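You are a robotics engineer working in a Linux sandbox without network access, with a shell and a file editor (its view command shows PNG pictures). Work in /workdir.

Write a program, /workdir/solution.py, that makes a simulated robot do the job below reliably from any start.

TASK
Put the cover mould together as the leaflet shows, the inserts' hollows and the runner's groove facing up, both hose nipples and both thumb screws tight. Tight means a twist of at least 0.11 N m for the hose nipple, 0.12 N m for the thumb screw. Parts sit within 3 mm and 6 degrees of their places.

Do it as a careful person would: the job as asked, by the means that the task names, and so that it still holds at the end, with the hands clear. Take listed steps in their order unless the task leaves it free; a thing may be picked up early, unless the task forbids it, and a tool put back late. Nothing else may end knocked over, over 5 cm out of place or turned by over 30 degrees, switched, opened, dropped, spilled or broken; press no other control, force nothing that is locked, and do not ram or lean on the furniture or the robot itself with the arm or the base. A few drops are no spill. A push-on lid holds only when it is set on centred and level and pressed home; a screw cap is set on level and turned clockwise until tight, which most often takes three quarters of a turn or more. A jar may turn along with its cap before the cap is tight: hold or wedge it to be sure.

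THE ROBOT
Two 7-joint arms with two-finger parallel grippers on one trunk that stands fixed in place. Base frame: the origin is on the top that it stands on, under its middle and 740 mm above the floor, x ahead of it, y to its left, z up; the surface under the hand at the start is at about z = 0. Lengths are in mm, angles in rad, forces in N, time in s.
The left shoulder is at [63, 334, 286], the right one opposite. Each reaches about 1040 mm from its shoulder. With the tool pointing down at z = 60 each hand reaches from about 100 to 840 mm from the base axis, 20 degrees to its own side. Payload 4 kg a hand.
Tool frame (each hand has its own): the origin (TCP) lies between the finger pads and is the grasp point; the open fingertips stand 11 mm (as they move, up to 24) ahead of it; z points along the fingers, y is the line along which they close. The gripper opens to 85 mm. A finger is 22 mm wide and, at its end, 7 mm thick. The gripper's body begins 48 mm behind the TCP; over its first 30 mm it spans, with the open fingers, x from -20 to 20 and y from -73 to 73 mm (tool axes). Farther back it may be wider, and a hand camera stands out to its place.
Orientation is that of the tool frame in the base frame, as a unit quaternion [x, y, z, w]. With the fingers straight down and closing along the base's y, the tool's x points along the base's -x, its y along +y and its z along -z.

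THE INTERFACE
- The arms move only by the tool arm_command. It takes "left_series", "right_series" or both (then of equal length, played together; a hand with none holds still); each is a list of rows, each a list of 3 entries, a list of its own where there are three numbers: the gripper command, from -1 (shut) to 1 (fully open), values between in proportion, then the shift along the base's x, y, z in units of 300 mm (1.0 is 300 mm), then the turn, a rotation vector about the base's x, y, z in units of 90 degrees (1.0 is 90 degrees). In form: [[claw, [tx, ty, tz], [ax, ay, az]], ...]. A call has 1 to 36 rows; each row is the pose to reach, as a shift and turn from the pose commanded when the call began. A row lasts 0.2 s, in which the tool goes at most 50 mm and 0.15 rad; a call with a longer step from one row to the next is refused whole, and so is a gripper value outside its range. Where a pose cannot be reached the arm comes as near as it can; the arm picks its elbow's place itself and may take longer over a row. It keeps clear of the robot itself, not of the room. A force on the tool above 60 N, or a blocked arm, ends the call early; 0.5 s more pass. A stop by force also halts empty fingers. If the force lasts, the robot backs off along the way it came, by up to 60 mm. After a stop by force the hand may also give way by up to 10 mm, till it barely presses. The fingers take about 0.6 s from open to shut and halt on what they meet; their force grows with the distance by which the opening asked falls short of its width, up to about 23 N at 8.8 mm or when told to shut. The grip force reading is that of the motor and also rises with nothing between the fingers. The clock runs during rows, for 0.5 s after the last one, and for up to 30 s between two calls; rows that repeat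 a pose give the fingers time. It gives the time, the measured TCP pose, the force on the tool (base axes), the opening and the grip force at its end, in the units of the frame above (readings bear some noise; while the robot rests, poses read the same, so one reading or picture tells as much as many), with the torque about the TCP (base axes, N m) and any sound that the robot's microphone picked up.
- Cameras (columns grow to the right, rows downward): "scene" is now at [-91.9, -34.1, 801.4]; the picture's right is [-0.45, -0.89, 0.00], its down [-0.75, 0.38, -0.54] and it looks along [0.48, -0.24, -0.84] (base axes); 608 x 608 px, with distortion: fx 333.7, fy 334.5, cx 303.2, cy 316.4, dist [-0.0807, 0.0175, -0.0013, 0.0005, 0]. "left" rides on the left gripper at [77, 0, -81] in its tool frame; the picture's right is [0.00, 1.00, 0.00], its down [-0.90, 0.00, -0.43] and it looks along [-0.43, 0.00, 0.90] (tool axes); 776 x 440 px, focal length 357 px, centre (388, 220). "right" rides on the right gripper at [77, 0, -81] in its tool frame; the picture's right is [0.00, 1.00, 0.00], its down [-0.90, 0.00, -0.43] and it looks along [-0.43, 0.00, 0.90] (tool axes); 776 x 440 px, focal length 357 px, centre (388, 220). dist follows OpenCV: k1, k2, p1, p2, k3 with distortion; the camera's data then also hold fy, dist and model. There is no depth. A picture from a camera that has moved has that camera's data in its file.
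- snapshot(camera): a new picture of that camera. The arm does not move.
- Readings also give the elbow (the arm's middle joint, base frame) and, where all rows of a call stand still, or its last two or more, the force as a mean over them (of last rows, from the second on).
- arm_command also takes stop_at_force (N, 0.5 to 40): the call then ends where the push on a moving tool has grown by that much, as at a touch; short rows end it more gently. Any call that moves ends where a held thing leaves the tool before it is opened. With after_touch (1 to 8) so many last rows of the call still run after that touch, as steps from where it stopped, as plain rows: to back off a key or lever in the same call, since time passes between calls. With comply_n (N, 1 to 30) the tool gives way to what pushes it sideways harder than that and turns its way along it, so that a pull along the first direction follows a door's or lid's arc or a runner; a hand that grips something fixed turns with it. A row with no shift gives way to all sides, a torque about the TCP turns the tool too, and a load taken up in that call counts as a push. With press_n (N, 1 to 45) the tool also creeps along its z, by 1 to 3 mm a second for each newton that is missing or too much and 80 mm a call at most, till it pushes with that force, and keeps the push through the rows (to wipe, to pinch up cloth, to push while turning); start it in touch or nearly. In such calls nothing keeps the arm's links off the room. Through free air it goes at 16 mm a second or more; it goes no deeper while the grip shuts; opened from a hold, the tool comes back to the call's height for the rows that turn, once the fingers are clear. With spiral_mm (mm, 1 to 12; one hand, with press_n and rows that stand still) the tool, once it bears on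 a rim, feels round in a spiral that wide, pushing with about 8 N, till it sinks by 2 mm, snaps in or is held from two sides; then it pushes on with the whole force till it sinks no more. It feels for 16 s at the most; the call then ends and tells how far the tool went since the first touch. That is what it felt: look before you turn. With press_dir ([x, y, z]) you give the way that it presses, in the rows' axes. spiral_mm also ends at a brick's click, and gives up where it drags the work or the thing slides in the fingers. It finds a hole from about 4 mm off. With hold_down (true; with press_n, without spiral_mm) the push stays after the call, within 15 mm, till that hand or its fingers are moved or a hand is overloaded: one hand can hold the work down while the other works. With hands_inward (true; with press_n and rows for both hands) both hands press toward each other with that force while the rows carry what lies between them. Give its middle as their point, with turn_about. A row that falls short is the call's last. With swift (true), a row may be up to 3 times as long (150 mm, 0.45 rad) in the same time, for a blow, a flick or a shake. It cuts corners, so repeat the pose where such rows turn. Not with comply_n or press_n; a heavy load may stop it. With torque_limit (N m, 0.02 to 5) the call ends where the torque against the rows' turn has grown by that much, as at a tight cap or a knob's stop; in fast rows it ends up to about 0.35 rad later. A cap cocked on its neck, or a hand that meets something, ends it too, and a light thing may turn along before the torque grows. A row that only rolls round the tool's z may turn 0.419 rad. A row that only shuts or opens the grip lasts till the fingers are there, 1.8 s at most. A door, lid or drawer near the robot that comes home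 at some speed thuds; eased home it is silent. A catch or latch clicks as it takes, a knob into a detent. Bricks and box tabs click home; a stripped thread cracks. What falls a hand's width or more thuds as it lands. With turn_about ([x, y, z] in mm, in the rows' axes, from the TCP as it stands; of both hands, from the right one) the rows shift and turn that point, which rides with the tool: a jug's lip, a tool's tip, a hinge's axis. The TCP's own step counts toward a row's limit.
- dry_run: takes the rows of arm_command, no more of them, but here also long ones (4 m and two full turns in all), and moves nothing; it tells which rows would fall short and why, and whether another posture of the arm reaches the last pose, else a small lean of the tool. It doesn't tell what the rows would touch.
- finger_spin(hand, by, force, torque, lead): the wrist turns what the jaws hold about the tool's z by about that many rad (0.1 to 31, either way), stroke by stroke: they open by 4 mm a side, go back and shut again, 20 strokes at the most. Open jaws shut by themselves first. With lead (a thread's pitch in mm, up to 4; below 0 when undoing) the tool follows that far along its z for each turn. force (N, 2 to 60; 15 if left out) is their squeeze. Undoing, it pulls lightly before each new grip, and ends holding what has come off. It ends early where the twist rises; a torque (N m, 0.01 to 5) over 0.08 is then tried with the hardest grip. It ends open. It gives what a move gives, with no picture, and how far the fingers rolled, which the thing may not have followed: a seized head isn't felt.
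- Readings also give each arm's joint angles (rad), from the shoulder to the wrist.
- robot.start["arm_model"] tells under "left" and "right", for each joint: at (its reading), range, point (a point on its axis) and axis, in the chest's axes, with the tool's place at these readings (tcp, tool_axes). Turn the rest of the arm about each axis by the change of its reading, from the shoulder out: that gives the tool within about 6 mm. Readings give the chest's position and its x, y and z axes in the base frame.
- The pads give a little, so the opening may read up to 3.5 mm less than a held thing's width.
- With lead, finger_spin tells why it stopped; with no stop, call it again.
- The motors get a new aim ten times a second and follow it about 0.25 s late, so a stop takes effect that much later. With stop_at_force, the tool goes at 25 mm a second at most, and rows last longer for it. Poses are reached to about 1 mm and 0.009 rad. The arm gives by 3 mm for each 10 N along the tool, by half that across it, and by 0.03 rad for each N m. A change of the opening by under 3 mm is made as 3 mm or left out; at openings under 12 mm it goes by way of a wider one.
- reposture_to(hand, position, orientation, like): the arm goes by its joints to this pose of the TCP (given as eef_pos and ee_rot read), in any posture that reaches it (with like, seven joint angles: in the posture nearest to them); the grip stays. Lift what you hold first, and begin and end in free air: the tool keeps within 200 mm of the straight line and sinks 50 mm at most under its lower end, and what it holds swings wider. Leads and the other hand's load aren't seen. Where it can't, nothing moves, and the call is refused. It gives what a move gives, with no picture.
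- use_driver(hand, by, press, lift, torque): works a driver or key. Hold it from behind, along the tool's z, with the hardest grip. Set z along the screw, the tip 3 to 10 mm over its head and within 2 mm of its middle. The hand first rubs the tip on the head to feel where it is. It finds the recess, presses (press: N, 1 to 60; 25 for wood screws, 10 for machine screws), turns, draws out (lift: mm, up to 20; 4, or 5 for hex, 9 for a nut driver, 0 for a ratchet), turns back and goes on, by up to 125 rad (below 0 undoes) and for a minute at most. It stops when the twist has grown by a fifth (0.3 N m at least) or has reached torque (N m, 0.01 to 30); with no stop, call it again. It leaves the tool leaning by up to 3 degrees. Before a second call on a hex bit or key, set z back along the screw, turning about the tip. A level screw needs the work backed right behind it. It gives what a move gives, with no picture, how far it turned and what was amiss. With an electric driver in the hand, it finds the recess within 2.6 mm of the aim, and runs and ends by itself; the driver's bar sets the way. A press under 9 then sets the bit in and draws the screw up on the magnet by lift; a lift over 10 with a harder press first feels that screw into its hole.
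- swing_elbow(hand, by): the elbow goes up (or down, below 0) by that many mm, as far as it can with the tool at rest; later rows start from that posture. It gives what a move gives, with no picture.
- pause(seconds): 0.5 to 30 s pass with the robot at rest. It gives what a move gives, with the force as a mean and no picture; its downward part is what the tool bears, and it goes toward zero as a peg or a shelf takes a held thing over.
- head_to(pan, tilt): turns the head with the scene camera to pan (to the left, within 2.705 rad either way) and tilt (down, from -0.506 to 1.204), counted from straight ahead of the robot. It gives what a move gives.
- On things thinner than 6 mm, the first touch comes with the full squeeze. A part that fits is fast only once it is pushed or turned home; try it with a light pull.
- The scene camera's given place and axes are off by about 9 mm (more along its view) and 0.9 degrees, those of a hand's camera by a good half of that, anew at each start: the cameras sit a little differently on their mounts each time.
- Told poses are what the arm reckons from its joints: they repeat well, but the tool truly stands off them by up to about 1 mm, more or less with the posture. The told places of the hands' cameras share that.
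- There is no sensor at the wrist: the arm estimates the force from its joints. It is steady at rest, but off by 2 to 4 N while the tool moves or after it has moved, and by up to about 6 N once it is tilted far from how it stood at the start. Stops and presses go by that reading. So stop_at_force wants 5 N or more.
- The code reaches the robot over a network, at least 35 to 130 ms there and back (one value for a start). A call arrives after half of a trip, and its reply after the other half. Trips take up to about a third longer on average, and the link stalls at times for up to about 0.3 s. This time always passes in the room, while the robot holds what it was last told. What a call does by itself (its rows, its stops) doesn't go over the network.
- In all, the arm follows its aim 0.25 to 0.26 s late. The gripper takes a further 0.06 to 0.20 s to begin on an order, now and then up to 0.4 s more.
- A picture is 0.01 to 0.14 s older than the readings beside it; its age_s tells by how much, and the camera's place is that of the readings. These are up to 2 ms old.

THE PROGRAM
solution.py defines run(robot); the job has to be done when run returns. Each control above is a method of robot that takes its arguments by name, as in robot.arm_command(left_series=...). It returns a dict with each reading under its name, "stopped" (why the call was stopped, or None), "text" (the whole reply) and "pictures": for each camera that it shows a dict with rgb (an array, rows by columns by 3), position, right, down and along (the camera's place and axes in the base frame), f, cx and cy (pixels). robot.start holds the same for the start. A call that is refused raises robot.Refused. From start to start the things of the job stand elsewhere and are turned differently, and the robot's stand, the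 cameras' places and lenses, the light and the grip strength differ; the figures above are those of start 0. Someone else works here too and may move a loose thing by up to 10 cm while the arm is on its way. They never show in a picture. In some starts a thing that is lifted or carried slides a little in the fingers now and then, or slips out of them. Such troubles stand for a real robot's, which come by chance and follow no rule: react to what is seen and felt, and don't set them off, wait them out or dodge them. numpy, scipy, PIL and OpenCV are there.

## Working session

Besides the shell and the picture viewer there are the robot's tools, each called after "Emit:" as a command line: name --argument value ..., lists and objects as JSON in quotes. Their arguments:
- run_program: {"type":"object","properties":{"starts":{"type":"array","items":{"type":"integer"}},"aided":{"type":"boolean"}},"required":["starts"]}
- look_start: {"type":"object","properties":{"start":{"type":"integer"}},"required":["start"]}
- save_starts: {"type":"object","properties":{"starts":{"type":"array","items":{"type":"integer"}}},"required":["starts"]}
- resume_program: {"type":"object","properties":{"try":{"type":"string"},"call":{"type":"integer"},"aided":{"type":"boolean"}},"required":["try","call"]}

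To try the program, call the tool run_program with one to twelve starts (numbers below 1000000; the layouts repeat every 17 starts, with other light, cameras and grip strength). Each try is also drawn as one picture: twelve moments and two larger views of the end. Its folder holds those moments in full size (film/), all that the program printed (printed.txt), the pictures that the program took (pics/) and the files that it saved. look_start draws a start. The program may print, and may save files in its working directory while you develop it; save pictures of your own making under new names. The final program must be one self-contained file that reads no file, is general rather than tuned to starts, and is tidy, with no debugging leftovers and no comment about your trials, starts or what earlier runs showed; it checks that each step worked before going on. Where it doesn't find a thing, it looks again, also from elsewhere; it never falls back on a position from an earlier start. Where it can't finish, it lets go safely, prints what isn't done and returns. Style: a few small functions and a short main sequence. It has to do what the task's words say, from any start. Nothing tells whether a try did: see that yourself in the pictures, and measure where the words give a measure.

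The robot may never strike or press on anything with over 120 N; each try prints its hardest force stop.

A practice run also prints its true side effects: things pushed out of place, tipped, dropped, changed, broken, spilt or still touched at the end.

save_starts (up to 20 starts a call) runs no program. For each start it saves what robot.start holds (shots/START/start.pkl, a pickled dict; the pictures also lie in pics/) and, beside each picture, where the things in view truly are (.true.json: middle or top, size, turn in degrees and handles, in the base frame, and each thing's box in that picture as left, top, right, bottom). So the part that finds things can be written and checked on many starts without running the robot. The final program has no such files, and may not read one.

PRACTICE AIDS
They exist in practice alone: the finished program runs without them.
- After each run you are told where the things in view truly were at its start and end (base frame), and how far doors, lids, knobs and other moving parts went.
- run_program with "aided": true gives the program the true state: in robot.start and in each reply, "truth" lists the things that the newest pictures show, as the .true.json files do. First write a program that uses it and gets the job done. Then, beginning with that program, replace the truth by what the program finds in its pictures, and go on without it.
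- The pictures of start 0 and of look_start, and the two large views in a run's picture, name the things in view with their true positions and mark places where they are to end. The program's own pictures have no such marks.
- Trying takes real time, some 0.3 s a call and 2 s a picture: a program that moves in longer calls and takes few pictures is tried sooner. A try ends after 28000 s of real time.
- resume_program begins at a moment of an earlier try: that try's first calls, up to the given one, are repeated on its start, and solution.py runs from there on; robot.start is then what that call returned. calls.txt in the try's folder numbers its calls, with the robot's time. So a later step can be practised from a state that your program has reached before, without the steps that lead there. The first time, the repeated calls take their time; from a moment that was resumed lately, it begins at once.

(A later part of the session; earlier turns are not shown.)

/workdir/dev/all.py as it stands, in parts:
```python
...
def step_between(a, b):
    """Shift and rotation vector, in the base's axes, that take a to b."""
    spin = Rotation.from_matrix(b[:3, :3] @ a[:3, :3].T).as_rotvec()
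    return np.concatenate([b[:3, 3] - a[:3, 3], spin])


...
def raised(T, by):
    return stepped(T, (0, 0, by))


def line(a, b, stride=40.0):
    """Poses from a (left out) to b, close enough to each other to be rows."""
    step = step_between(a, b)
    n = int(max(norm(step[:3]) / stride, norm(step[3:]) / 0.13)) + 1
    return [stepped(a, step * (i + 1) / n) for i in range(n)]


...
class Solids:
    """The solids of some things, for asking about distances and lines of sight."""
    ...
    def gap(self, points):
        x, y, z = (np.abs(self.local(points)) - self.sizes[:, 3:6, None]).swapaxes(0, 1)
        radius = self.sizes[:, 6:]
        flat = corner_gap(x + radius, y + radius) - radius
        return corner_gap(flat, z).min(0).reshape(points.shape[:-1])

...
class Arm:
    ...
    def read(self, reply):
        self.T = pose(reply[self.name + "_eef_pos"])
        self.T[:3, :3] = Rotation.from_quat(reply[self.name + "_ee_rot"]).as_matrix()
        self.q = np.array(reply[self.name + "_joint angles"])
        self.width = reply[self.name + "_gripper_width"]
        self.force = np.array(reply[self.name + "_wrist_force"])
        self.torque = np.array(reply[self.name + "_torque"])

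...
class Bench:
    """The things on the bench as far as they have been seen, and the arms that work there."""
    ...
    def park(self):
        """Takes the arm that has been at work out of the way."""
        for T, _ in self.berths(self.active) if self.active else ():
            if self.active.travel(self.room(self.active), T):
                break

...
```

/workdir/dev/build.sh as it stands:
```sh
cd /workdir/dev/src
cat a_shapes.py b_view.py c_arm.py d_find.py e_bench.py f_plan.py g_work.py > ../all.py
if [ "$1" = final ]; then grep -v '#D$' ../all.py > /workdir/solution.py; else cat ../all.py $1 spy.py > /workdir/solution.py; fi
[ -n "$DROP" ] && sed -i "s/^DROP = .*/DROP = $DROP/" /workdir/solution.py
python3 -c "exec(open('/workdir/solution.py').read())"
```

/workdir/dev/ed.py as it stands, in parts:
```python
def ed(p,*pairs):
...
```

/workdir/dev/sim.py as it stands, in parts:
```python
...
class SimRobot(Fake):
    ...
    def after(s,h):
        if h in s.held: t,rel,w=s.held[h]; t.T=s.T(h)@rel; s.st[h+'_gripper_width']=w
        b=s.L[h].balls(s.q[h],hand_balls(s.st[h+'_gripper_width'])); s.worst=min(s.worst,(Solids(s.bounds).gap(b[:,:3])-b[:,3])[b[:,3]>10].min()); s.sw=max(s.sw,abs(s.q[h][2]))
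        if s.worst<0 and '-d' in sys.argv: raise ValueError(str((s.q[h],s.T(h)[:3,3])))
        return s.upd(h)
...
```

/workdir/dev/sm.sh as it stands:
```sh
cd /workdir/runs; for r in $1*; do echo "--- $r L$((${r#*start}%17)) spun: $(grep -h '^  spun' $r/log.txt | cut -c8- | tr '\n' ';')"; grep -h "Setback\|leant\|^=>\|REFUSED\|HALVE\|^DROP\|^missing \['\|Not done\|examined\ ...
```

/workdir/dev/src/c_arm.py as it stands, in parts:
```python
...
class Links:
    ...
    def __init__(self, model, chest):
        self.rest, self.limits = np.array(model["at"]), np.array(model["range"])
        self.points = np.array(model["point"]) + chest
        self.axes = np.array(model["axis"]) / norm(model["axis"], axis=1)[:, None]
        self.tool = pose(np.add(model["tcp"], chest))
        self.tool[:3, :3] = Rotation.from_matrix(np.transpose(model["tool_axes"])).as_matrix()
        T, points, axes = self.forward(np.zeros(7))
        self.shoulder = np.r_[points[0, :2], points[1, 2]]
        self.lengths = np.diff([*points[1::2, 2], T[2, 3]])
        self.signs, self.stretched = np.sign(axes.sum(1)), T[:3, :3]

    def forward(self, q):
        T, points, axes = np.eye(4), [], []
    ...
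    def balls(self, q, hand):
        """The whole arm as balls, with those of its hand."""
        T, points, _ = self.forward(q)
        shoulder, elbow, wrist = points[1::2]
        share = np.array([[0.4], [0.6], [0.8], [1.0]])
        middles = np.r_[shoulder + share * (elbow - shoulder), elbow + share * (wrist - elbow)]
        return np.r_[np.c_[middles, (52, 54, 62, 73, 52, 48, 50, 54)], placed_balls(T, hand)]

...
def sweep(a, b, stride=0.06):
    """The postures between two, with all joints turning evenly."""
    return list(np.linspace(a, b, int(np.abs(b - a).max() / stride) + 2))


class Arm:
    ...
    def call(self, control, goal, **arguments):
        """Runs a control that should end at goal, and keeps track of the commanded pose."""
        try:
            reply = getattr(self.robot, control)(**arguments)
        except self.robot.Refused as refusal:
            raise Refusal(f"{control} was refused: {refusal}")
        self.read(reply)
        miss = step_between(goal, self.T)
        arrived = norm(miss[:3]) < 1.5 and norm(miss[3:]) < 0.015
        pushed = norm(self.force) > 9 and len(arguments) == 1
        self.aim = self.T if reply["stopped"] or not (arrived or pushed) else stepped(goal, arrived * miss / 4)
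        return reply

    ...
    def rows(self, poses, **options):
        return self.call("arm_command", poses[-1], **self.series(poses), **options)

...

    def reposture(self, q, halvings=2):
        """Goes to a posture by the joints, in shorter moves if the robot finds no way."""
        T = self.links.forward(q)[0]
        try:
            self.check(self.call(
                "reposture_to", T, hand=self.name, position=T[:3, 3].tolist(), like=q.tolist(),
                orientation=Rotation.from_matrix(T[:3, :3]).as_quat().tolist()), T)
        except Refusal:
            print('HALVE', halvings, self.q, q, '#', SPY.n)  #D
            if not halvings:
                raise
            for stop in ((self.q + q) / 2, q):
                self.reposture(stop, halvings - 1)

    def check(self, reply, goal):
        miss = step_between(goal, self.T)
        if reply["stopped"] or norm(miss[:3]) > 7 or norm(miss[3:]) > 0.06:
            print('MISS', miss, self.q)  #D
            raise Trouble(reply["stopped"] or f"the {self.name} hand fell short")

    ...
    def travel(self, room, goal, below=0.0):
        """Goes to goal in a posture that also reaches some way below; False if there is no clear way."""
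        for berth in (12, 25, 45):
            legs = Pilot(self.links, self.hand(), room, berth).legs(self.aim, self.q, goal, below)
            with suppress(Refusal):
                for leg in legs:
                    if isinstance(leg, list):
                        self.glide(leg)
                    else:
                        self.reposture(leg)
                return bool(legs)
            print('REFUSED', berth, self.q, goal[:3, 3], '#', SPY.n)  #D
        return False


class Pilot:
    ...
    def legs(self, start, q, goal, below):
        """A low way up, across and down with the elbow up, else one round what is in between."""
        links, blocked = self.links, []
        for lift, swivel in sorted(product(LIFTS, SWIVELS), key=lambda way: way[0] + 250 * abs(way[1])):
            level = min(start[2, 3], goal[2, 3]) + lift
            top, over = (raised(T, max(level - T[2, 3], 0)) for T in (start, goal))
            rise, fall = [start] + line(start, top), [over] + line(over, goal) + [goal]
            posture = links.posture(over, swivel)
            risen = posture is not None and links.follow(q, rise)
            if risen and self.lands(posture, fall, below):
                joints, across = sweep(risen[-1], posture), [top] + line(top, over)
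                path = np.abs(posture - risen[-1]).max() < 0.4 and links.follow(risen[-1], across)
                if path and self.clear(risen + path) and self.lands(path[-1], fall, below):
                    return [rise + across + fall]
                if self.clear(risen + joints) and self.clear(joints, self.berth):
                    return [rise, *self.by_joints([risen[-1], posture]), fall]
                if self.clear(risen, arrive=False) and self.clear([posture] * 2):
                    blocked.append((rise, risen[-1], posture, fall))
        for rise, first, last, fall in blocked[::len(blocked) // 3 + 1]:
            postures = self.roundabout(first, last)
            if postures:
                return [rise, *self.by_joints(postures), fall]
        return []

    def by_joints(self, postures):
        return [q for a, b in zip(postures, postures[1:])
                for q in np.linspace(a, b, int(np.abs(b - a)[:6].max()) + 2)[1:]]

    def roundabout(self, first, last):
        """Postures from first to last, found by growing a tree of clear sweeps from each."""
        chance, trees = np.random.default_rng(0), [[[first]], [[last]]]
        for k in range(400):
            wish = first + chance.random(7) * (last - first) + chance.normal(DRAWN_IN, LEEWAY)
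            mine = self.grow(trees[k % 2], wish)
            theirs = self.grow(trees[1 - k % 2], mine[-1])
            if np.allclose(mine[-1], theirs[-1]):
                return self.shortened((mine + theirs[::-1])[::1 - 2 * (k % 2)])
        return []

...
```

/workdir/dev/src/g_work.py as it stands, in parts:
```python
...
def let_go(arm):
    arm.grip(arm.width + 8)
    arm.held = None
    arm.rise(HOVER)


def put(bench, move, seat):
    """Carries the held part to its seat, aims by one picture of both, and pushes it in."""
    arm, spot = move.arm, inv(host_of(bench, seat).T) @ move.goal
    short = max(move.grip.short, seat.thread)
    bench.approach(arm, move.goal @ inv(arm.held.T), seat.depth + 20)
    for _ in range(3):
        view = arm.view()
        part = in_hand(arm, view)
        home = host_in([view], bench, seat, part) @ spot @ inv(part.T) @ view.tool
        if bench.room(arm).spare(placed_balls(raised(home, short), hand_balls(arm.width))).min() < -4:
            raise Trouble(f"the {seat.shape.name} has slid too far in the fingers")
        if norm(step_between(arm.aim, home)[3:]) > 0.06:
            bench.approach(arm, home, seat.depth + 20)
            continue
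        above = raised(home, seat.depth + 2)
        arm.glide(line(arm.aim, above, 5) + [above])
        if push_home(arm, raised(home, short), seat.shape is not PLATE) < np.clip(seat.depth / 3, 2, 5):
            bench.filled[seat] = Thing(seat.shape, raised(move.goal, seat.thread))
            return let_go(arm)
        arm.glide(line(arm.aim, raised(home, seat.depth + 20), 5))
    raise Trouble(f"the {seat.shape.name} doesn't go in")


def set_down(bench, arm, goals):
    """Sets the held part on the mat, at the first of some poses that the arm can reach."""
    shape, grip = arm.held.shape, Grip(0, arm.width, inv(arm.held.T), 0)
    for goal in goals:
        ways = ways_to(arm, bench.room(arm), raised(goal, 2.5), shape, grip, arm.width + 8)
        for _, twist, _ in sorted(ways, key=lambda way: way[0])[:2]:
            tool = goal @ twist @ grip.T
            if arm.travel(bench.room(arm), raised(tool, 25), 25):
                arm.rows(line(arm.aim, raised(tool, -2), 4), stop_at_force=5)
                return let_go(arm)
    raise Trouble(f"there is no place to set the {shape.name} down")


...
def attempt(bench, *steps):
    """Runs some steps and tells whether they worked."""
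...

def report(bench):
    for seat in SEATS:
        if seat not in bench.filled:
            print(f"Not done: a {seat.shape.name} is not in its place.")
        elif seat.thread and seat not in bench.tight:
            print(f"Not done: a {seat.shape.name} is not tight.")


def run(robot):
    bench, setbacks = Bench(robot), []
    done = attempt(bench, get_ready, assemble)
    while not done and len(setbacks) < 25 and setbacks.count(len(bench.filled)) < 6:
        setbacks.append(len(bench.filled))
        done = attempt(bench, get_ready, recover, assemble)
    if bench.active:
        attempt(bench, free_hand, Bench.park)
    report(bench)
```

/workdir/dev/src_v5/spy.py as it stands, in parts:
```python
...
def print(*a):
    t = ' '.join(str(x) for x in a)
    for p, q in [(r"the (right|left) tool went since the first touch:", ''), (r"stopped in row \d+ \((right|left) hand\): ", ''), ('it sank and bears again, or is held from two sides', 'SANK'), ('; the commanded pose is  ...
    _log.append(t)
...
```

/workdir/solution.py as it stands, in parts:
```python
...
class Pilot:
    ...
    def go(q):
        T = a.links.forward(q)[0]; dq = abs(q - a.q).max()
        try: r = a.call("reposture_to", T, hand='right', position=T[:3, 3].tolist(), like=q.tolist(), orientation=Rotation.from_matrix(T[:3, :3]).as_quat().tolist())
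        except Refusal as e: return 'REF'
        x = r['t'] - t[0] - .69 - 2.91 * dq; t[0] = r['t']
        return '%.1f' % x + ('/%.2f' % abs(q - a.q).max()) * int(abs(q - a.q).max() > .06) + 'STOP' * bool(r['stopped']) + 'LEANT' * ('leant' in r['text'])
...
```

```bash
cd /workdir/runs; grep -v "inspect\|  host\|  seat\|   ?" 021_start62/log.txt | sed -n '/^=> hose/,/turning/p' | cut -c1-150 | head -32; echo; grep -v "inspect\|  host\|  seat\|   ?" 021_start69/log.txt | sed -n '/^=> hose/,/turning/p' | cut -c1-150 | head -14; grep "finger_spin\|spun" 021_start71/log.txt | cut -c1-120
```

```text
=> hose nipple right [ 491.82 -282.7 10.17] -0.3 lean 2.14 w 22.2 # 213
  pre [-0.03 0.28 0.1 0.67 0 0.22] 0.81
   #230 arm_command {'stop_at_force': 5} 2.4s ["TOUCH"]
  comb hose nipple [158.85 39.41 9.06] [-0.72 -0.7 0.02] 0.60 392 392 []
  found hose nipple [158.85 39.41 9.06] [-0.72 -0.7 0.02] 0.6 []
=> hose nipple right [158.85 39.41 9.06] 0.0 lean 2.14 w 22.2 # 246
  pre [ 0.05 -0.41 1.91 -1.42 -0.02 0.03] 0.77
  comb hose nipple [420.63 158.46 10.5 ] [0 1. 0.06] 0.63 408 408 []
  found hose nipple [420.63 158.46 10.5 ] [0 1. 0.06] 0.63 []
== hose nipple left [420.63 158.46 10.5 ] 0.1 lean 0.80 w 22.2 # 274
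  pre [-0.02 0.7 0.03 0.74 0.02 -0.04] 0.67
   #285 arm_command {} 1.8s ['heard: thud', 'the held thing left the tool']
MISS [-0.35 0.08 0.4 0 0 0 ] [-0.41 0.62 -0.41 2.13 -0.85 0.66 2.4 ]
Setback: the held thing left the tool
TROUBLE [419.6 167.9 119.7] 0.0 # 285
  found hose nipple [413.04 171.96 10.17] [ 0.11 0.95 -0.3 ] 0.76 []
=> hose nipple left [413.04 171.96 10.17] -0.3 lean 1.00 w 22.2 # 314
  pre [-0.1 0.04 0.31 -0.5 0 -0.16] 0.7
   #326 arm_command {'stop_at_force': 5} 2.2s ["TOUCH"]
  comb hose nipple [160. 39.95 11.08] [0.71 0.71 0.06] 0.67 392 393 []
  found hose nipple [160. 39.95 11.08] [0.71 0.71 0.06] 0.67 []
== hose nipple left [160. 39.95 11.08] 0.1 lean 0.80 w 22.2 # 341
  pre [ 0.02 0.91 0.14 2.53 -0.03 -0.15] 0.65
  hand (([0.67, 0 , 0 ]), 0.7) (([0.03, 0.87, 3.19]), 0.74) 21.6 []
  pressed 8 [-0.91 -0.13 0.31 0.09 -0.18 -0.3 ] [-1.5 1. 7.5] 21.6
  turning left lean 0.00

=> hose nipple right [ 420.16 -343.86 10.17] -0.3 lean 2.14 w 22.2 # 252
  pre [ 0.04 -0.23 -0.11 0.45 0 0.14] 0.66
   #264 arm_command {'stop_at_force': 5} 2.3s ["TOUCH"]
  comb hose nipple [160.59 19.8 12.31] [ 0.03 -1. -0.01] 0.59 376 376 []
  found hose nipple [160.59 19.8 12.31] [ 0.03 -1. -0.01] 0.59 []
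== hose nipple left [160.59 19.8 12.31] -0.0 lean 1.00 w 22.2 # 280
  pre [-0.02 0.49 2.78 0.2 0 0 ] 0.85
  hand (([1.32, 0 , 0 ]), 0.66) (([-1.3 , 3. , 0.34]), 0.98) 21.7 []
  SLID
  pressed 8 [-0.13 -0.37 -0.51 0.03 0.06 0.1 ] [0.2 3.8 7.5] 21.3
  turning left lean 0.00
   #200 finger_spin  13.1s ['fingers rolled: 0.035', 'stopped: TWIST']
   #203 finger_spin  13.1s ['fingers rolled: 0.035', 'stopped: TWIST']
  spun 20.04 0.2
   #313 finger_spin  12.8s ['fingers rolled: 0.035', 'stopped: TWIST']
   #316 finger_spin  12.8s ['fingers rolled: 0.035', 'stopped: TWIST']
  spun 20.04 0.2
   #594 finger_spin  12.8s ['fingers rolled: 0.017', 'stopped: TWIST']
   #597 finger_spin  12.3s ['fingers rolled: 0.017', 'stopped: TWIST']
  spun 42.47 0.125
   #668 finger_spin  19.5s ['fingers rolled: 1.553', 'stopped: TWIST']
   #674 finger_spin  13.4s ['fingers rolled: 0.209', 'stopped: TWIST']
  spun 41.7 0.125
```

```bash
cd /workdir/dev; cat > /tmp/e.py <<'EOF'
import sys; sys.path.insert(0,'/workdir/dev')
from ed import ed
ed('c_arm.py',
('    def reposture(self, q, halvings','    def check(self'),
'''    def reposture(self, posture, stride):
        """Goes to a posture by the joints; a load that tilts keeps to this way only in short moves."""
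        ups = [self.links.forward(q)[0][2, :3] for q in sweep(self.q, posture)]
        tilt = norm(np.diff(ups, axis=0), axis=1).sum() if self.held else 0
        moves = int(max(np.abs(posture - self.q)[:6].max() / stride, tilt / 0.22)) + 1
        for q in np.linspace(self.q, posture, moves + 1)[1:]:
            T = self.links.forward(q)[0]
            self.check(self.call(
                "reposture_to", T, hand=self.name, position=T[:3, 3].tolist(), like=q.tolist(),
                orientation=Rotation.from_matrix(T[:3, :3]).as_quat().tolist()), T)

''',
'''        miss = step_between(goal, self.T)
        if reply["stopped"] or norm(miss[:3]) > 7''',
'''        miss = step_between(goal, self.T)
        if "blocked" in (reply["stopped"] or ""):
            self.links.girths = np.minimum(self.links.girths + 8, 90)
        if reply["stopped"] or norm(miss[:3]) > 7''',
"        self.signs, self.stretched = np.sign(axes.sum(1)), T[:3, :3]\n",
"        self.signs, self.stretched = np.sign(axes.sum(1)), T[:3, :3]\n        self.girths = np.array([52, 54, 62, 73, 52, 48, 50, 54])  # radii, from shoulder to wrist\n",
"np.c_[middles, (52, 54, 62, 73, 52, 48, 50, 54)]","np.c_[middles, self.girths]",
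'for berth in (12, 25, 45):','for berth, stride in ((12, 1.0), (15, 0.25), (40, 0.25)):',
'self.reposture(leg)','self.reposture(leg, stride)',
'return [rise, *self.by_joints([risen[-1], posture]), fall]','return [rise, posture, fall]',
'return [rise, *self.by_joints(postures), fall]','return [rise, *postures[1:], fall]',
('    def by_joints','    def roundabout'),'')
ed('g_work.py',
'''def put(bench''','''def lay_down(arm, depth):
    """Lowers the held part till it touches, by depth at most, and lets go."""
    arm.rows(line(arm.aim, raised(arm.aim, -depth), 4), stop_at_force=5)
    let_go(arm)


def put(bench''',
'''                arm.rows(line(arm.aim, raised(tool, -2), 4), stop_at_force=5)
                return let_go(arm)
''','''                return lay_down(arm, arm.aim[2, 3] - tool[2, 3] + 2)
''',
'''def report(bench)''','''def withdraw(bench):
    """Takes the hands clear; a part that can't be set down elsewhere is lowered where it is."""
    if not attempt(bench, free_hand) and bench.active.held:
        lay_down(bench.active, 140)
    bench.park()


def report(bench)''',
'attempt(bench, free_hand, Bench.park)','attempt(bench, withdraw)')
EOF
python3 /tmp/e.py && sh build.sh && grep -n "def shortened" -A8 src/c_arm.py; export OMP_NUM_THREADS=1; (timeout 570 python3 -u sim.py 9 16 1 > /tmp/a.txt 2>&1 & timeout 570 python3 -u sim.py 11 12 4 0 > /tmp/b.txt 2>&1; wait); cat /tmp/a.txt /tmp/b.txt | cut -c1-200
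```

```text
325:    def shortened(self, postures):
326-        for k in range(len(postures) - 1, 0, -1):
327-            if k == 1 or self.clear(sweep(postures[0], postures[k]), self.berth):
328-                return postures[:1] + self.shortened(postures[k:])
329-        return postures
9 t 3546 cpu 45 rep 114 left 2 wall 2 swivel 0.8 0 NOTDONE 0 []
16 t 3629 cpu 69 rep 130 left 3 wall 0 swivel 1.1 0 NOTDONE 0 []
1 t 3673 cpu 51 rep 143 left 3 wall 7 swivel 1.3 2 NOTDONE 0 []
11 t 3632 cpu 61 rep 109 left 4 wall 6 swivel 0.7 2 NOTDONE 0 []
12 t 3630 cpu 38 rep 118 left 1 wall 11 swivel 0.9 1 NOTDONE 0 []
4 t 3609 cpu 37 rep 108 left 0 wall 6 swivel 0.8 1 NOTDONE 0 []
0 t 3554 cpu 29 rep 90 left 0 wall 12 swivel 0.8 0 NOTDONE 0 []
```

```bash
cd /workdir/dev; python3 - <<'EOF'
s=open('sim.py').read()
s=s.replace("        if s.worst<0 and '-d' in sys.argv:","        g=Solids(s.bounds).gap(b[:,:3])-b[:,3]+99*(b[:,3]<10)\n        if g.min()<5 and '-w' in sys.argv: print('   near',h,g.argmin(),b[g.argmin()].round(),g.min().round(1),h in s.held)\n        if s.worst<0 and '-d' in sys.argv:")
open('sim.py','w').write(s)
EOF
export OMP_NUM_THREADS=1; (timeout 570 python3 -u sim.py -w 16 > /tmp/a.txt 2>&1 & timeout 570 python3 -u sim.py -w 9 > /tmp/b.txt 2>&1; wait); cat /tmp/a.txt /tmp/b.txt | cut -c1-200 | uniq | head -30
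```

```text
   near right 27 [ 151. -516.  115.   21.] -0.0 False
   near right 27 [ 144. -515.  122.   21.] 1.4 False
   near right 27 [ 144. -515.   74.   21.] 1.4 False
   near right 27 [ 144. -511.   74.   21.] 4.8 True
   near right 27 [ 144. -511.  122.   21.] 4.8 True
   near right 27 [ 144. -511.  232.   21.] 4.8 True
16 t 3629 cpu 66 rep 130 left 3 wall 0 swivel 1.1 0 NOTDONE 0 []
   near right 9 [ 210. -403.  218.   32.] 2.2 False
9 t 3546 cpu 30 rep 114 left 2 wall 2 swivel 0.8 0 NOTDONE 0 []
```

```bash
cd /workdir/dev; cp -r src src_v6; sh build.sh; grep -c "def withdraw\|def lay_down\|tilt / 0.22" /workdir/solution.py
```

```text
3
```

Emit:
run_program --starts '[77,94,84,86,68,75,66,76,73,80]'

```text
start 77: the program ran to its end; ended at 2556 s after 997 calls; force stops 0; side effects: none; picture: runs/023_start77/film.png
truly, at the start (base frame, mm): runner bar middle [210.0, 344.0, 15.0], turned 147.0 degrees; cavity insert middle [259.0, 255.0, 15.0], turned 103.0 degrees; cavity insert middle [448.0, 141.0, 15.0], turned 9.0 degrees; cavity insert middle [176.0, 35.0, 15.0], turned 98.0 degrees; cavity insert middle [579.0, 268.0, 15.0], turned -149.0 degrees; guide pillar middle [310.0, -213.0, 34.0], turned -90.0 degrees; guide pillar middle [310.0, -263.0, 34.0], turned -90.0 degrees; guide pillar middle [310.0, -313.0, 34.0], turned -90.0 degrees; guide pillar middle [310.0, -363.0, 34.0], turned -90.0 degrees; top plate middle [456.0, -1.0, 10.0], turned -91.0 degrees; guide bush middle [436.0, -284.0, 9.0], turned 84.0 degrees; guide bush middle [202.0, -93.0, 9.0], turned -49.0 degrees; guide bush middle [528.0, -301.0, 9.0], turned -34.0 degrees; guide bush middle [393.0, -217.0, 9.0], turned -38.0 degrees; sprue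 bush middle [541.0, -353.0, 15.0], turned 35.0 degrees; locating ring middle [469.0, -207.0, 5.0], turned -75.0 degrees
truly, at the end (base frame, mm): guide pillar middle [254.0, -98.0, 42.0], turned -60.0 degrees; guide pillar middle [254.0, 58.0, 42.0], turned -103.0 degrees; guide pillar middle [346.0, -98.0, 42.0], turned -15.0 degrees; guide pillar middle [346.0, 58.0, 42.0], turned 75.0 degrees; top plate middle [300.0, -20.0, 52.0], turned -90.0 degrees; guide bush middle [254.0, 58.0, 51.0], turned 77.0 degrees; guide bush middle [347.0, -98.0, 51.0], turned 64.0 degrees; guide bush middle [546.0, -258.0, 9.0], turned -28.0 degrees; guide bush middle [254.0, -98.0, 51.0], turned 1.0 degrees; sprue bush middle [541.0, -353.0, 15.0], turned 35.0 degrees; locating ring middle [469.0, -207.0, 5.0], turned -75.0 degrees; hose nipple middle [300.0, -141.0, 43.0], turned -76.0 degrees; hose nipple middle [300.0, 101.0, 43.0], turned 64.0 degrees; thumb screw middle [210.0, -424.0, 15.0], turned -116.0 degrees; thumb screw middle [372.0, -271.0, 15.0], turned 74.0 degrees; leaflet middle [661.0, -93.0, 137.0], turned -90.0 degrees
robot time 2556.1 calls 997 pictures 205 cpu 563 ['Not done: a guide bush is not in its place.']

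start 94: the program ran to its end; ended at 1679 s after 628 calls; force stops 0; side effects: none; picture: runs/023_start94/film.png
truly, at the start (base frame, mm): runner bar middle [210.0, 344.0, 15.0], turned 147.0 degrees; cavity insert middle [259.0, 255.0, 15.0], turned 103.0 degrees; cavity insert middle [448.0, 141.0, 15.0], turned 9.0 degrees; cavity insert middle [176.0, 35.0, 15.0], turned 98.0 degrees; cavity insert middle [579.0, 268.0, 15.0], turned -149.0 degrees; guide pillar middle [310.0, -213.0, 34.0], turned -90.0 degrees; guide pillar middle [310.0, -263.0, 34.0], turned -90.0 degrees; guide pillar middle [310.0, -313.0, 34.0], turned -90.0 degrees; guide pillar middle [310.0, -363.0, 34.0], turned -90.0 degrees; top plate middle [456.0, -1.0, 10.0], turned -91.0 degrees; guide bush middle [436.0, -284.0, 9.0], turned 84.0 degrees; guide bush middle [202.0, -93.0, 9.0], turned -49.0 degrees; guide bush middle [528.0, -301.0, 9.0], turned -34.0 degrees; guide bush middle [393.0, -217.0, 9.0], turned -38.0 degrees; sprue bush middle [541.0, -353.0, 15.0], turned 35.0 degrees; locating ring middle [469.0, -207.0, 5.0], turned -75.0 degrees
truly, at the end (base frame, mm): runner bar middle [300.0, -20.0, 27.0], turned 90.0 degrees; cavity insert middle [319.0, -67.0, 27.0], turned 90.0 degrees; cavity insert middle [281.0, 27.0, 27.0], turned -90.0 degrees; cavity insert middle [281.0, -67.0, 27.0], turned 90.0 degrees; cavity insert middle [319.0, 27.0, 27.0], turned 90.0 degrees; guide pillar middle [254.0, -98.0, 42.0], turned -60.0 degrees; guide pillar middle [254.0, 58.0, 42.0], turned -105.0 degrees; guide pillar middle [346.0, -98.0, 42.0], turned -14.0 degrees; top plate middle [300.0, -21.0, 52.0], turned -90.0 degrees; guide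 bush middle [254.0, 57.0, 51.0], turned 76.0 degrees; guide bush middle [345.0, 58.0, 51.0], turned -145.0 degrees; guide bush middle [347.0, -98.0, 51.0], turned 111.0 degrees; guide bush middle [255.0, -99.0, 51.0], turned 0.0 degrees; sprue bush middle [300.0, -21.0, 57.0], turned 103.0 degrees; locating ring middle [300.0, -21.0, 67.0], turned -90.0 degrees; hose nipple middle [300.0, -141.0, 43.0], turned -78.0 degrees
robot time 1678.5 calls 628 pictures 94 cpu 119 []

start 84: the program ran to its end; ended at 2167 s after 815 calls; force stops 0; side effects: none; picture: runs/023_start84/film.png
truly, at the start (base frame, mm): runner bar middle [190.0, 118.0, 15.0], turned 8.0 degrees; cavity insert middle [-11.0, 140.0, 15.0], turned -40.0 degrees; cavity insert middle [416.0, 176.0, 15.0], turned 142.0 degrees; cavity insert middle [121.0, 151.0, 15.0], turned -128.0 degrees; cavity insert middle [273.0, 127.0, 15.0], turned 90.0 degrees; guide pillar middle [210.0, -313.0, 34.0], turned -90.0 degrees; guide pillar middle [210.0, -363.0, 34.0], turned -90.0 degrees; guide pillar middle [210.0, -413.0, 34.0], turned -90.0 degrees; guide pillar middle [210.0, -463.0, 34.0], turned -90.0 degrees; top plate middle [358.0, -81.0, 10.0], turned -89.0 degrees; guide bush middle [29.0, -409.0, 9.0], turned 100.0 degrees; guide bush middle [361.0, -452.0, 9.0], turned -177.0 degrees; guide bush middle [426.0, -445.0, 9.0], turned 54.0 degrees; sprue bush middle [61.0, -159.0, 15.0], turned 63.0 degrees; locating ring middle [325.0, -368.0, 5.0], turned 103.0 degrees; hose nipple middle [314.0, -217.0, 20.0], turned -77.0 degrees
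truly, at the end (base frame, mm): guide pillar middle [154.0, -198.0, 42.0], turned -14.0 degrees; guide pillar middle [245.0, -42.0, 42.0], turned -178.0 degrees; guide pillar middle [246.0, -198.0, 42.0], turned 44.0 degrees; guide pillar middle [154.0, -42.0, 42.0], turned -168.0 degrees; top plate middle [200.0, -120.0, 52.0], turned -89.0 degrees; guide bush middle [247.0, -197.0, 51.0], turned -16.0 degrees; guide bush middle [245.0, -41.0, 51.0], turned -6.0 degrees; guide bush middle [155.0, -198.0, 51.0], turned 160.0 degrees; guide bush middle [153.0, -43.0, 51.0], turned 34.0 degrees; sprue bush middle [200.0, -120.0, 57.0], turned 102.0 degrees; locating ring middle [200.0, -120.0, 67.0], turned 90.0 degrees; hose nipple middle [200.0, -241.0, 43.0], turned -24.0 degrees; hose nipple middle [200.0, 1.0, 43.0], turned -4.0 degrees; thumb screw middle [200.0, -99.0, 73.0], turned -30.0 degrees; thumb screw middle [200.0, -141.0, 73.0], turned -147.0 degrees; white plug middle [169.0, 411.0, 6.0], turned -90.0 degrees
robot time 2166.9 calls 815 pictures 127 cpu 148 []

start 86: the program ran to its end; ended at 2075 s after 861 calls; force stops 0; side effects: none; picture: runs/023_start86/film.png
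truly, at the start (base frame, mm): runner bar middle [125.0, -8.0, 15.0], turned 56.0 degrees; cavity insert middle [153.0, 91.0, 15.0], turned 22.0 degrees; cavity insert middle [443.0, 168.0, 15.0], turned 42.0 degrees; cavity insert middle [314.0, 325.0, 15.0], turned 175.0 degrees; cavity insert middle [133.0, 208.0, 15.0], turned -116.0 degrees; guide pillar middle [310.0, -213.0, 34.0], turned -90.0 degrees; guide pillar middle [310.0, -263.0, 34.0], turned -90.0 degrees; guide pillar middle [310.0, -313.0, 34.0], turned -90.0 degrees; guide pillar middle [310.0, -363.0, 34.0], turned -90.0 degrees; top plate middle [459.0, 3.0, 10.0], turned -91.0 degrees; guide bush middle [54.0, -100.0, 9.0], turned -119.0 degrees; guide bush middle [145.0, -309.0, 9.0], turned 134.0 degrees; guide bush middle [556.0, -326.0, 9.0], turned -76.0 degrees; guide bush middle [380.0, -311.0, 9.0], turned 144.0 degrees; sprue bush middle [126.0, -158.0, 15.0], turned -147.0 degrees; locating ring middle [483.0, -317.0, 5.0], turned -66.0 degrees
truly, at the end (base frame, mm): runner bar middle [300.0, -19.0, 27.0], turned 90.0 degrees; cavity insert middle [281.0, -66.0, 27.0], turned 90.0 degrees; cavity insert middle [281.0, 28.0, 27.0], turned -90.0 degrees; cavity insert middle [319.0, 28.0, 27.0], turned 90.0 degrees; cavity insert middle [319.0, -66.0, 27.0], turned 90.0 degrees; guide pillar middle [255.0, -97.0, 42.0], turned -34.0 degrees; guide pillar middle [253.0, 59.0, 42.0], turned -101.0 degrees; guide pillar middle [346.0, -87.0, 56.0], turned -27.0 degrees; guide pillar middle [346.0, 58.0, 42.0], turned 75.0 degrees; top plate middle [300.0, -17.0, 52.0], turned -89.0 degrees; guide bush middle [439.0, -20.0, 9.0], turned 47.0 degrees; guide bush middle [145.0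, -309.0, 9.0], turned 134.0 degrees; guide bush middle [252.0, 60.0, 51.0], turned -88.0 degrees; guide bush middle [255.0, -96.0, 51.0], turned -155.0 degrees; sprue bush middle [126.0, -158.0, 15.0], turned -147.0 degrees; locating ring middle [483.0, -317.0, 5.0], turned -66.0 degrees
robot time 2074.7 calls 861 pictures 141 cpu 173 ['Not done: a guide bush is not in its place.']

start 68: the program ran to its end; ended at 2064 s after 733 calls; force stops 0; side effects: none; picture: runs/023_start68/film.png
truly, at the start (base frame, mm): runner bar middle [456.0, 60.0, 15.0], turned 115.0 degrees; cavity insert middle [273.0, -21.0, 15.0], turned -56.0 degrees; cavity insert middle [461.0, -50.0, 15.0], turned -127.0 degrees; cavity insert middle [150.0, -250.0, 15.0], turned -144.0 degrees; cavity insert middle [311.0, 95.0, 15.0], turned 133.0 degrees; guide pillar middle [310.0, -413.0, 34.0], turned -90.0 degrees; guide pillar middle [310.0, -463.0, 34.0], turned -90.0 degrees; guide pillar middle [310.0, -513.0, 34.0], turned -90.0 degrees; guide pillar middle [310.0, -563.0, 34.0], turned -90.0 degrees; top plate middle [452.0, -202.0, 10.0], turned -87.0 degrees; guide bush middle [398.0, -454.0, 9.0], turned -79.0 degrees; guide bush middle [428.0, -544.0, 9.0], turned -168.0 degrees; guide bush middle [504.0, -448.0, 9.0], turned -71.0 degrees; sprue bush middle [224.0, -514.0, 15.0], turned 170.0 degrees; locating ring middle [529.0, -567.0, 5.0], turned -10.0 degrees; hose nipple middle [193.0, -188.0, 20.0], turned -36.0 degrees
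truly, at the end (base frame, mm): runner bar middle [300.0, -220.0, 27.0], turned 90.0 degrees; cavity insert middle [281.0, -267.0, 27.0], turned -90.0 degrees; cavity insert middle [281.0, -173.0, 27.0], turned 90.0 degrees; cavity insert middle [319.0, -173.0, 27.0], turned 90.0 degrees; cavity insert middle [319.0, -267.0, 27.0], turned 90.0 degrees; guide pillar middle [254.0, -298.0, 42.0], turned -56.0 degrees; guide pillar middle [254.0, -142.0, 42.0], turned -91.0 degrees; guide pillar middle [346.0, -298.0, 42.0], turned -2.0 degrees; guide pillar middle [346.0, -142.0, 42.0], turned 135.0 degrees; top plate middle [300.0, -221.0, 52.0], turned -90.0 degrees; guide bush middle [346.0, -143.0, 51.0], turned 32.0 degrees; guide bush middle [253.0, -298.0, 51.0], turned 39.0 degrees; guide bush middle [345.0, -299.0, 51.0], turned -79.0 degrees; guide bush middle [254.0, -142.0, 51.0], turned -72.0 degrees; sprue bush middle [300.0, -221.0, 57.0], turned -144.0 degrees; locating ring middle [300.0, -221.0, 67.0], turned -91.0 degrees
robot time 2064.3 calls 733 pictures 107 cpu 226 []

start 75: the program ran to its end; ended at 1694 s after 664 calls; force stops 0; side effects: none; picture: runs/023_start75/film.png
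truly, at the start (base frame, mm): runner bar middle [256.0, 289.0, 15.0], turned 76.0 degrees; cavity insert middle [484.0, 261.0, 15.0], turned -140.0 degrees; cavity insert middle [362.0, 361.0, 15.0], turned -165.0 degrees; cavity insert middle [343.0, 196.0, 15.0], turned -179.0 degrees; cavity insert middle [189.0, 373.0, 15.0], turned 142.0 degrees; guide pillar middle [310.0, -213.0, 34.0], turned -90.0 degrees; guide pillar middle [310.0, -263.0, 34.0], turned -90.0 degrees; guide pillar middle [310.0, -313.0, 34.0], turned -90.0 degrees; guide pillar middle [310.0, -363.0, 34.0], turned -90.0 degrees; top plate middle [448.0, -10.0, 10.0], turned -90.0 degrees; guide bush middle [379.0, -253.0, 9.0], turned 60.0 degrees; guide bush middle [335.0, -415.0, 9.0], turned -91.0 degrees; guide bush middle [100.0, -71.0, 9.0], turned -119.0 degrees; guide bush middle [448.0, -202.0, 9.0], turned -18.0 degrees; sprue bush middle [475.0, -328.0, 15.0], turned 107.0 degrees; locating ring middle [546.0, -290.0, 5.0], turned 21.0 degrees
truly, at the end (base frame, mm): guide pillar middle [254.0, -98.0, 42.0], turned -61.0 degrees; guide pillar middle [255.0, 59.0, 42.0], turned -105.0 degrees; guide pillar middle [346.0, -98.0, 42.0], turned -12.0 degrees; guide pillar middle [346.0, 58.0, 42.0], turned 87.0 degrees; top plate middle [300.0, -19.0, 52.0], turned -91.0 degrees; guide bush middle [255.0, 59.0, 51.0], turned 38.0 degrees; guide bush middle [347.0, 58.0, 51.0], turned 36.0 degrees; guide bush middle [345.0, -98.0, 51.0], turned -11.0 degrees; guide bush middle [253.0, -97.0, 51.0], turned 19.0 degrees; sprue bush middle [300.0, -20.0, 57.0], turned 125.0 degrees; locating ring middle [300.0, -19.0, 67.0], turned 89.0 degrees; hose nipple middle [300.0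, -141.0, 43.0], turned -37.0 degrees; hose nipple middle [300.0, 101.0, 43.0], turned 78.0 degrees; thumb screw middle [300.0, 2.0, 73.0], turned -120.0 degrees; thumb screw middle [300.0, -40.0, 73.0], turned 122.0 degrees; orange plug middle [269.0, 576.0, 6.0], turned -90.0 degrees
robot time 1693.7 calls 664 pictures 104 cpu 101 []

start 66: the program ran to its end; ended at 1713 s after 666 calls; force stops 0; side effects: none; picture: runs/023_start66/film.png
truly, at the start (base frame, mm): runner bar middle [154.0, -342.0, 15.0], turned 172.0 degrees; cavity insert middle [146.0, -79.0, 15.0], turned 97.0 degrees; cavity insert middle [434.0, -100.0, 15.0], turned -165.0 degrees; cavity insert middle [332.0, -90.0, 15.0], turned -121.0 degrees; cavity insert middle [516.0, 1.0, 15.0], turned -153.0 degrees; guide pillar middle [310.0, -513.0, 34.0], turned -90.0 degrees; guide pillar middle [310.0, -563.0, 34.0], turned -90.0 degrees; guide pillar middle [310.0, -613.0, 34.0], turned -90.0 degrees; guide pillar middle [310.0, -663.0, 34.0], turned -90.0 degrees; top plate middle [449.0, -268.0, 10.0], turned -89.0 degrees; guide bush middle [397.0, -471.0, 9.0], turned -53.0 degrees; guide bush middle [499.0, -414.0, 9.0], turned -89.0 degrees; guide bush middle [489.0, -532.0, 9.0], turned 132.0 degrees; guide bush middle [51.0, -567.0, 9.0], turned -49.0 degrees; sprue bush middle [376.0, -622.0, 15.0], turned 61.0 degrees; locating ring middle [448.0, -604.0, 5.0], turned 21.0 degrees
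truly, at the end (base frame, mm): cavity insert middle [281.0, -273.0, 27.0], turned 90.0 degrees; cavity insert middle [319.0, -367.0, 27.0], turned -90.0 degrees; cavity insert middle [281.0, -367.0, 27.0], turned -90.0 degrees; guide pillar middle [255.0, -399.0, 42.0], turned -56.0 degrees; guide pillar middle [254.0, -243.0, 42.0], turned -56.0 degrees; guide pillar middle [347.0, -398.0, 42.0], turned -9.0 degrees; guide pillar middle [346.0, -242.0, 42.0], turned 135.0 degrees; top plate middle [300.0, -321.0, 52.0], turned -89.0 degrees; guide bush middle [255.0, -399.0, 51.0], turned -19.0 degrees; guide bush middle [347.0, -398.0, 51.0], turned -39.0 degrees; guide bush middle [253.0, -243.0, 51.0], turned 162.0 degrees; guide bush middle [345.0, -242.0, 51.0], turned -69.0 degrees; sprue bush middle [301.0, -321.0, 57.0], turned 100.0 degrees; locating ring middle [300.0, -321.0, 67.0], turned 91.0 degrees; hose nipple middle [300.0, -441.0, 43.0], turned 168.0 degrees; hose nipple middle [300.0, -199.0, 43.0], turned -103.0 degrees
robot time 1712.8 calls 666 pictures 105 cpu 79 []

start 76: the program ran to its end; ended at 1922 s after 735 calls; force stops 0; side effects: none; picture: runs/023_start76/film.png
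truly, at the start (base frame, mm): runner bar middle [502.0, -152.0, 15.0], turned -178.0 degrees; cavity insert middle [260.0, -126.0, 15.0], turned 95.0 degrees; cavity insert middle [37.0, -216.0, 15.0], turned 3.0 degrees; cavity insert middle [381.0, -94.0, 15.0], turned 154.0 degrees; cavity insert middle [484.0, 23.0, 15.0], turned 154.0 degrees; guide pillar middle [310.0, -513.0, 34.0], turned -90.0 degrees; guide pillar middle [310.0, -563.0, 34.0], turned -90.0 degrees; guide pillar middle [310.0, -613.0, 34.0], turned -90.0 degrees; guide pillar middle [310.0, -663.0, 34.0], turned -90.0 degrees; top plate middle [460.0, -295.0, 10.0], turned -92.0 degrees; guide bush middle [135.0, -646.0, 9.0], turned -14.0 degrees; guide bush middle [113.0, -454.0, 9.0], turned 32.0 degrees; guide bush middle [170.0, -534.0, 9.0], turned 111.0 degrees; guide bush middle [368.0, -508.0, 9.0], turned 168.0 degrees; sprue bush middle [457.0, -156.0, 15.0], turned -101.0 degrees; locating ring middle [448.0, -523.0, 5.0], turned 12.0 degrees
truly, at the end (base frame, mm): runner bar middle [300.0, -320.0, 27.0], turned 90.0 degrees; cavity insert middle [319.0, -367.0, 27.0], turned 90.0 degrees; cavity insert middle [281.0, -273.0, 27.0], turned 90.0 degrees; cavity insert middle [281.0, -367.0, 27.0], turned 90.0 degrees; guide pillar middle [255.0, -399.0, 42.0], turned -56.0 degrees; guide pillar middle [346.0, -398.0, 42.0], turned -15.0 degrees; guide pillar middle [346.0, -242.0, 42.0], turned 132.0 degrees; top plate middle [300.0, -321.0, 52.0], turned -90.0 degrees; guide bush middle [347.0, -398.0, 51.0], turned 109.0 degrees; guide bush middle [346.0, -242.0, 51.0], turned 10.0 degrees; guide bush middle [254.0, -243.0, 51.0], turned 109.0 degrees; guide bush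 middle [255.0, -399.0, 51.0], turned 144.0 degrees; sprue bush middle [300.0, -321.0, 57.0], turned -114.0 degrees; locating ring middle [300.0, -321.0, 67.0], turned 89.0 degrees; hose nipple middle [300.0, -441.0, 43.0], turned 150.0 degrees; hose nipple middle [300.0, -199.0, 43.0], turned -34.0 degrees
robot time 1921.8 calls 735 pictures 117 cpu 154 []

start 73: the program ran to its end; ended at 1670 s after 654 calls; force stops 0; side effects: none; picture: runs/023_start73/film.png
truly, at the start (base frame, mm): runner bar middle [307.0, 194.0, 15.0], turned -93.0 degrees; cavity insert middle [317.0, 103.0, 15.0], turned -86.0 degrees; cavity insert middle [382.0, 148.0, 15.0], turned 98.0 degrees; cavity insert middle [211.0, 261.0, 15.0], turned -7.0 degrees; cavity insert middle [488.0, 52.0, 15.0], turned -147.0 degrees; guide pillar middle [310.0, -313.0, 34.0], turned -90.0 degrees; guide pillar middle [310.0, -363.0, 34.0], turned -90.0 degrees; guide pillar middle [310.0, -413.0, 34.0], turned -90.0 degrees; guide pillar middle [310.0, -463.0, 34.0], turned -90.0 degrees; top plate middle [460.0, -90.0, 10.0], turned -90.0 degrees; guide bush middle [371.0, -488.0, 9.0], turned -87.0 degrees; guide bush middle [143.0, -110.0, 9.0], turned -9.0 degrees; guide bush middle [406.0, -292.0, 9.0], turned 139.0 degrees; sprue bush middle [111.0, -216.0, 15.0], turned 174.0 degrees; locating ring middle [409.0, -391.0, 5.0], turned -136.0 degrees; hose nipple middle [522.0, -425.0, 20.0], turned -113.0 degrees
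truly, at the end (base frame, mm): runner bar middle [300.0, -120.0, 27.0], turned -90.0 degrees; cavity insert middle [281.0, -73.0, 27.0], turned -90.0 degrees; cavity insert middle [319.0, -167.0, 27.0], turned 90.0 degrees; cavity insert middle [319.0, -73.0, 27.0], turned -90.0 degrees; cavity insert middle [281.0, -167.0, 27.0], turned -90.0 degrees; guide pillar middle [254.0, -198.0, 42.0], turned -66.0 degrees; guide pillar middle [254.0, -42.0, 42.0], turned -90.0 degrees; guide pillar middle [346.0, -198.0, 42.0], turned -11.0 degrees; guide pillar middle [346.0, -42.0, 42.0], turned 56.0 degrees; top plate middle [300.0, -120.0, 52.0], turned -90.0 degrees; guide bush middle [346.0, -42.0, 51.0], turned 140.0 degrees; guide bush middle [346.0, -198.0, 51.0], turned -45.0 degrees; guide bush middle [254.0, -42.0, 51.0], turned -80.0 degrees; guide bush middle [254.0, -198.0, 51.0], turned 165.0 degrees; sprue bush middle [300.0, -120.0, 57.0], turned 112.0 degrees; locating ring middle [300.0, -119.0, 67.0], turned -90.0 degrees
robot time 1669.8 calls 654 pictures 100 cpu 76 []

start 80: the program ran to its end; ended at 1817 s after 718 calls; force stops 0; side effects: none; picture: runs/023_start80/film.png
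truly, at the start (base frame, mm): runner bar middle [143.0, -34.0, 15.0], turned 59.0 degrees; cavity insert middle [402.0, 152.0, 15.0], turned 136.0 degrees; cavity insert middle [265.0, 106.0, 15.0], turned -91.0 degrees; cavity insert middle [471.0, 56.0, 15.0], turned 75.0 degrees; cavity insert middle [459.0, -24.0, 15.0], turned -24.0 degrees; guide pillar middle [310.0, -413.0, 34.0], turned -90.0 degrees; guide pillar middle [310.0, -463.0, 34.0], turned -90.0 degrees; guide pillar middle [310.0, -513.0, 34.0], turned -90.0 degrees; guide pillar middle [310.0, -563.0, 34.0], turned -90.0 degrees; top plate middle [460.0, -190.0, 10.0], turned -90.0 degrees; guide bush middle [457.0, -406.0, 9.0], turned -80.0 degrees; guide bush middle [393.0, -445.0, 9.0], turned 21.0 degrees; sprue bush middle [228.0, -406.0, 15.0], turned -109.0 degrees; locating ring middle [431.0, -525.0, 5.0], turned -117.0 degrees; hose nipple middle [189.0, -207.0, 20.0], turned 163.0 degrees; hose nipple middle [393.0, -325.0, 20.0], turned -121.0 degrees
truly, at the end (base frame, mm): runner bar middle [300.0, -220.0, 27.0], turned 90.0 degrees; cavity insert middle [319.0, -173.0, 27.0], turned 90.0 degrees; cavity insert middle [281.0, -267.0, 27.0], turned -90.0 degrees; cavity insert middle [319.0, -267.0, 27.0], turned 90.0 degrees; cavity insert middle [281.0, -173.0, 27.0], turned -90.0 degrees; guide pillar middle [254.0, -298.0, 42.0], turned -35.0 degrees; guide pillar middle [253.0, -142.0, 42.0], turned -88.0 degrees; guide pillar middle [346.0, -298.0, 42.0], turned 4.0 degrees; guide pillar middle [345.0, -142.0, 42.0], turned 124.0 degrees; top plate middle [299.0, -220.0, 52.0], turned -89.0 degrees; guide bush middle [253.0, -142.0, 51.0], turned -83.0 degrees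; guide bush middle [345.0, -142.0, 51.0], turned -28.0 degrees; guide bush middle [346.0, -298.0, 51.0], turned -18.0 degrees; guide bush middle [254.0, -299.0, 51.0], turned 45.0 degrees; sprue bush middle [299.0, -220.0, 57.0], turned -100.0 degrees; locating ring middle [299.0, -221.0, 67.0], turned -90.0 degrees
robot time 1817.3 calls 718 pictures 109 cpu 123 []
```

```bash
cd /workdir/dev; W=120 N=12 sh sm.sh 023
```

```text
--- 023_start66 L15 spun: 18.68 0.2;18.69 0.2;31.91 0.2;31.89 0.2;
1 Setback: stopped (right hand): the held thing left the tool
1 Setback: the held thing left the tool
--- 023_start68 L0 spun: 20.04 0.2;20.02 0.2;42.87 0.125;42.47 0.125;
1 Setback: the hose nipple is no longer where it was
1 => hose nipple right [ 182.13 -548.25 9.73] -0.2 lean 1.81 w 40.0 # 258
--- 023_start73 L5 spun: 18.69 0.2;18.69 0.2;31.91 0.2;34.4 0.2;
1 Setback: the held thing left the tool
1   examined thumb screw [ 0.2 -0.51 5.15 0.02 0.32 0.14] 0.86 []
--- 023_start75 L7 spun: 18.69 0.2;18.69 0.2;32.1 0.2;32.13 0.2;
1 Setback: the held thing left the tool
--- 023_start76 L8 spun: 18.69 0.2;18.69 0.2;42.17 0.125;32.52 0.2;
2 Setback: the held thing left the tool
1   seek top plate None []
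--- 023_start77 L9 spun: 18.69 0.2;18.69 0.2;
2 Setback: the held thing left the tool
1 Setback: the grip on the guide bush reads 22 mm
2 Setback: the guide bush is no longer where it was
1   seek guide bush None []
1   seek guide bush [300.44 -69.71 0 ] []
1   seek guide bush [300.21 30.29 0 ] []
1   seek guide bush [300.59 -70.05 42. ] []
1   seek guide bush [300.48 29.95 42. ] []
1   seek guide bush [ 285.79 -338.51 0 ] []
1   seek guide bush [ 285.78 -238.51 0 ] []
1   seek guide bush 1.6 []
1   seek guide bush -1.6 []
--- 023_start80 L12 spun: 18.69 0.2;19.06 0.2;31.91 0.2;31.91 0.2;
1 Setback: stopped (right hand): the held thing left the tool
1 => thumb screw right [ 511.09 -309.3 15. ] -1.0 lean 2.34 w 18.2 # 590
--- 023_start84 L16 spun: 18.69 0.2;18.69 0.2;31.91 0.2;31.91 0.2;
5 Setback: the right arm has no clear way
--- 023_start86 L1 spun: 18.71 0.2;18.69 0.2;
1 => hose nipple right [ 420.91 -342.36 10.17] -0.3 lean 2.14 w 22.2 # 220
3 Setback: the guide bush doesn't go in
1   examined guide bush [ 0.67 -0.62 -0.1 -0.44 -1.78 -0.05] 0.85 []
4 Setback: the guide bush doesn't go in
2 Not done: a guide bush is not in its place.
1 Not done: a sprue bush is not in its place.
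1 Not done: a locating ring is not in its place.
2 Not done: a thumb screw is not in its place.
--- 023_start94 L9 spun: 18.69 0.2;18.69 0.2;32.74 0.2;34.58 0.2;
```

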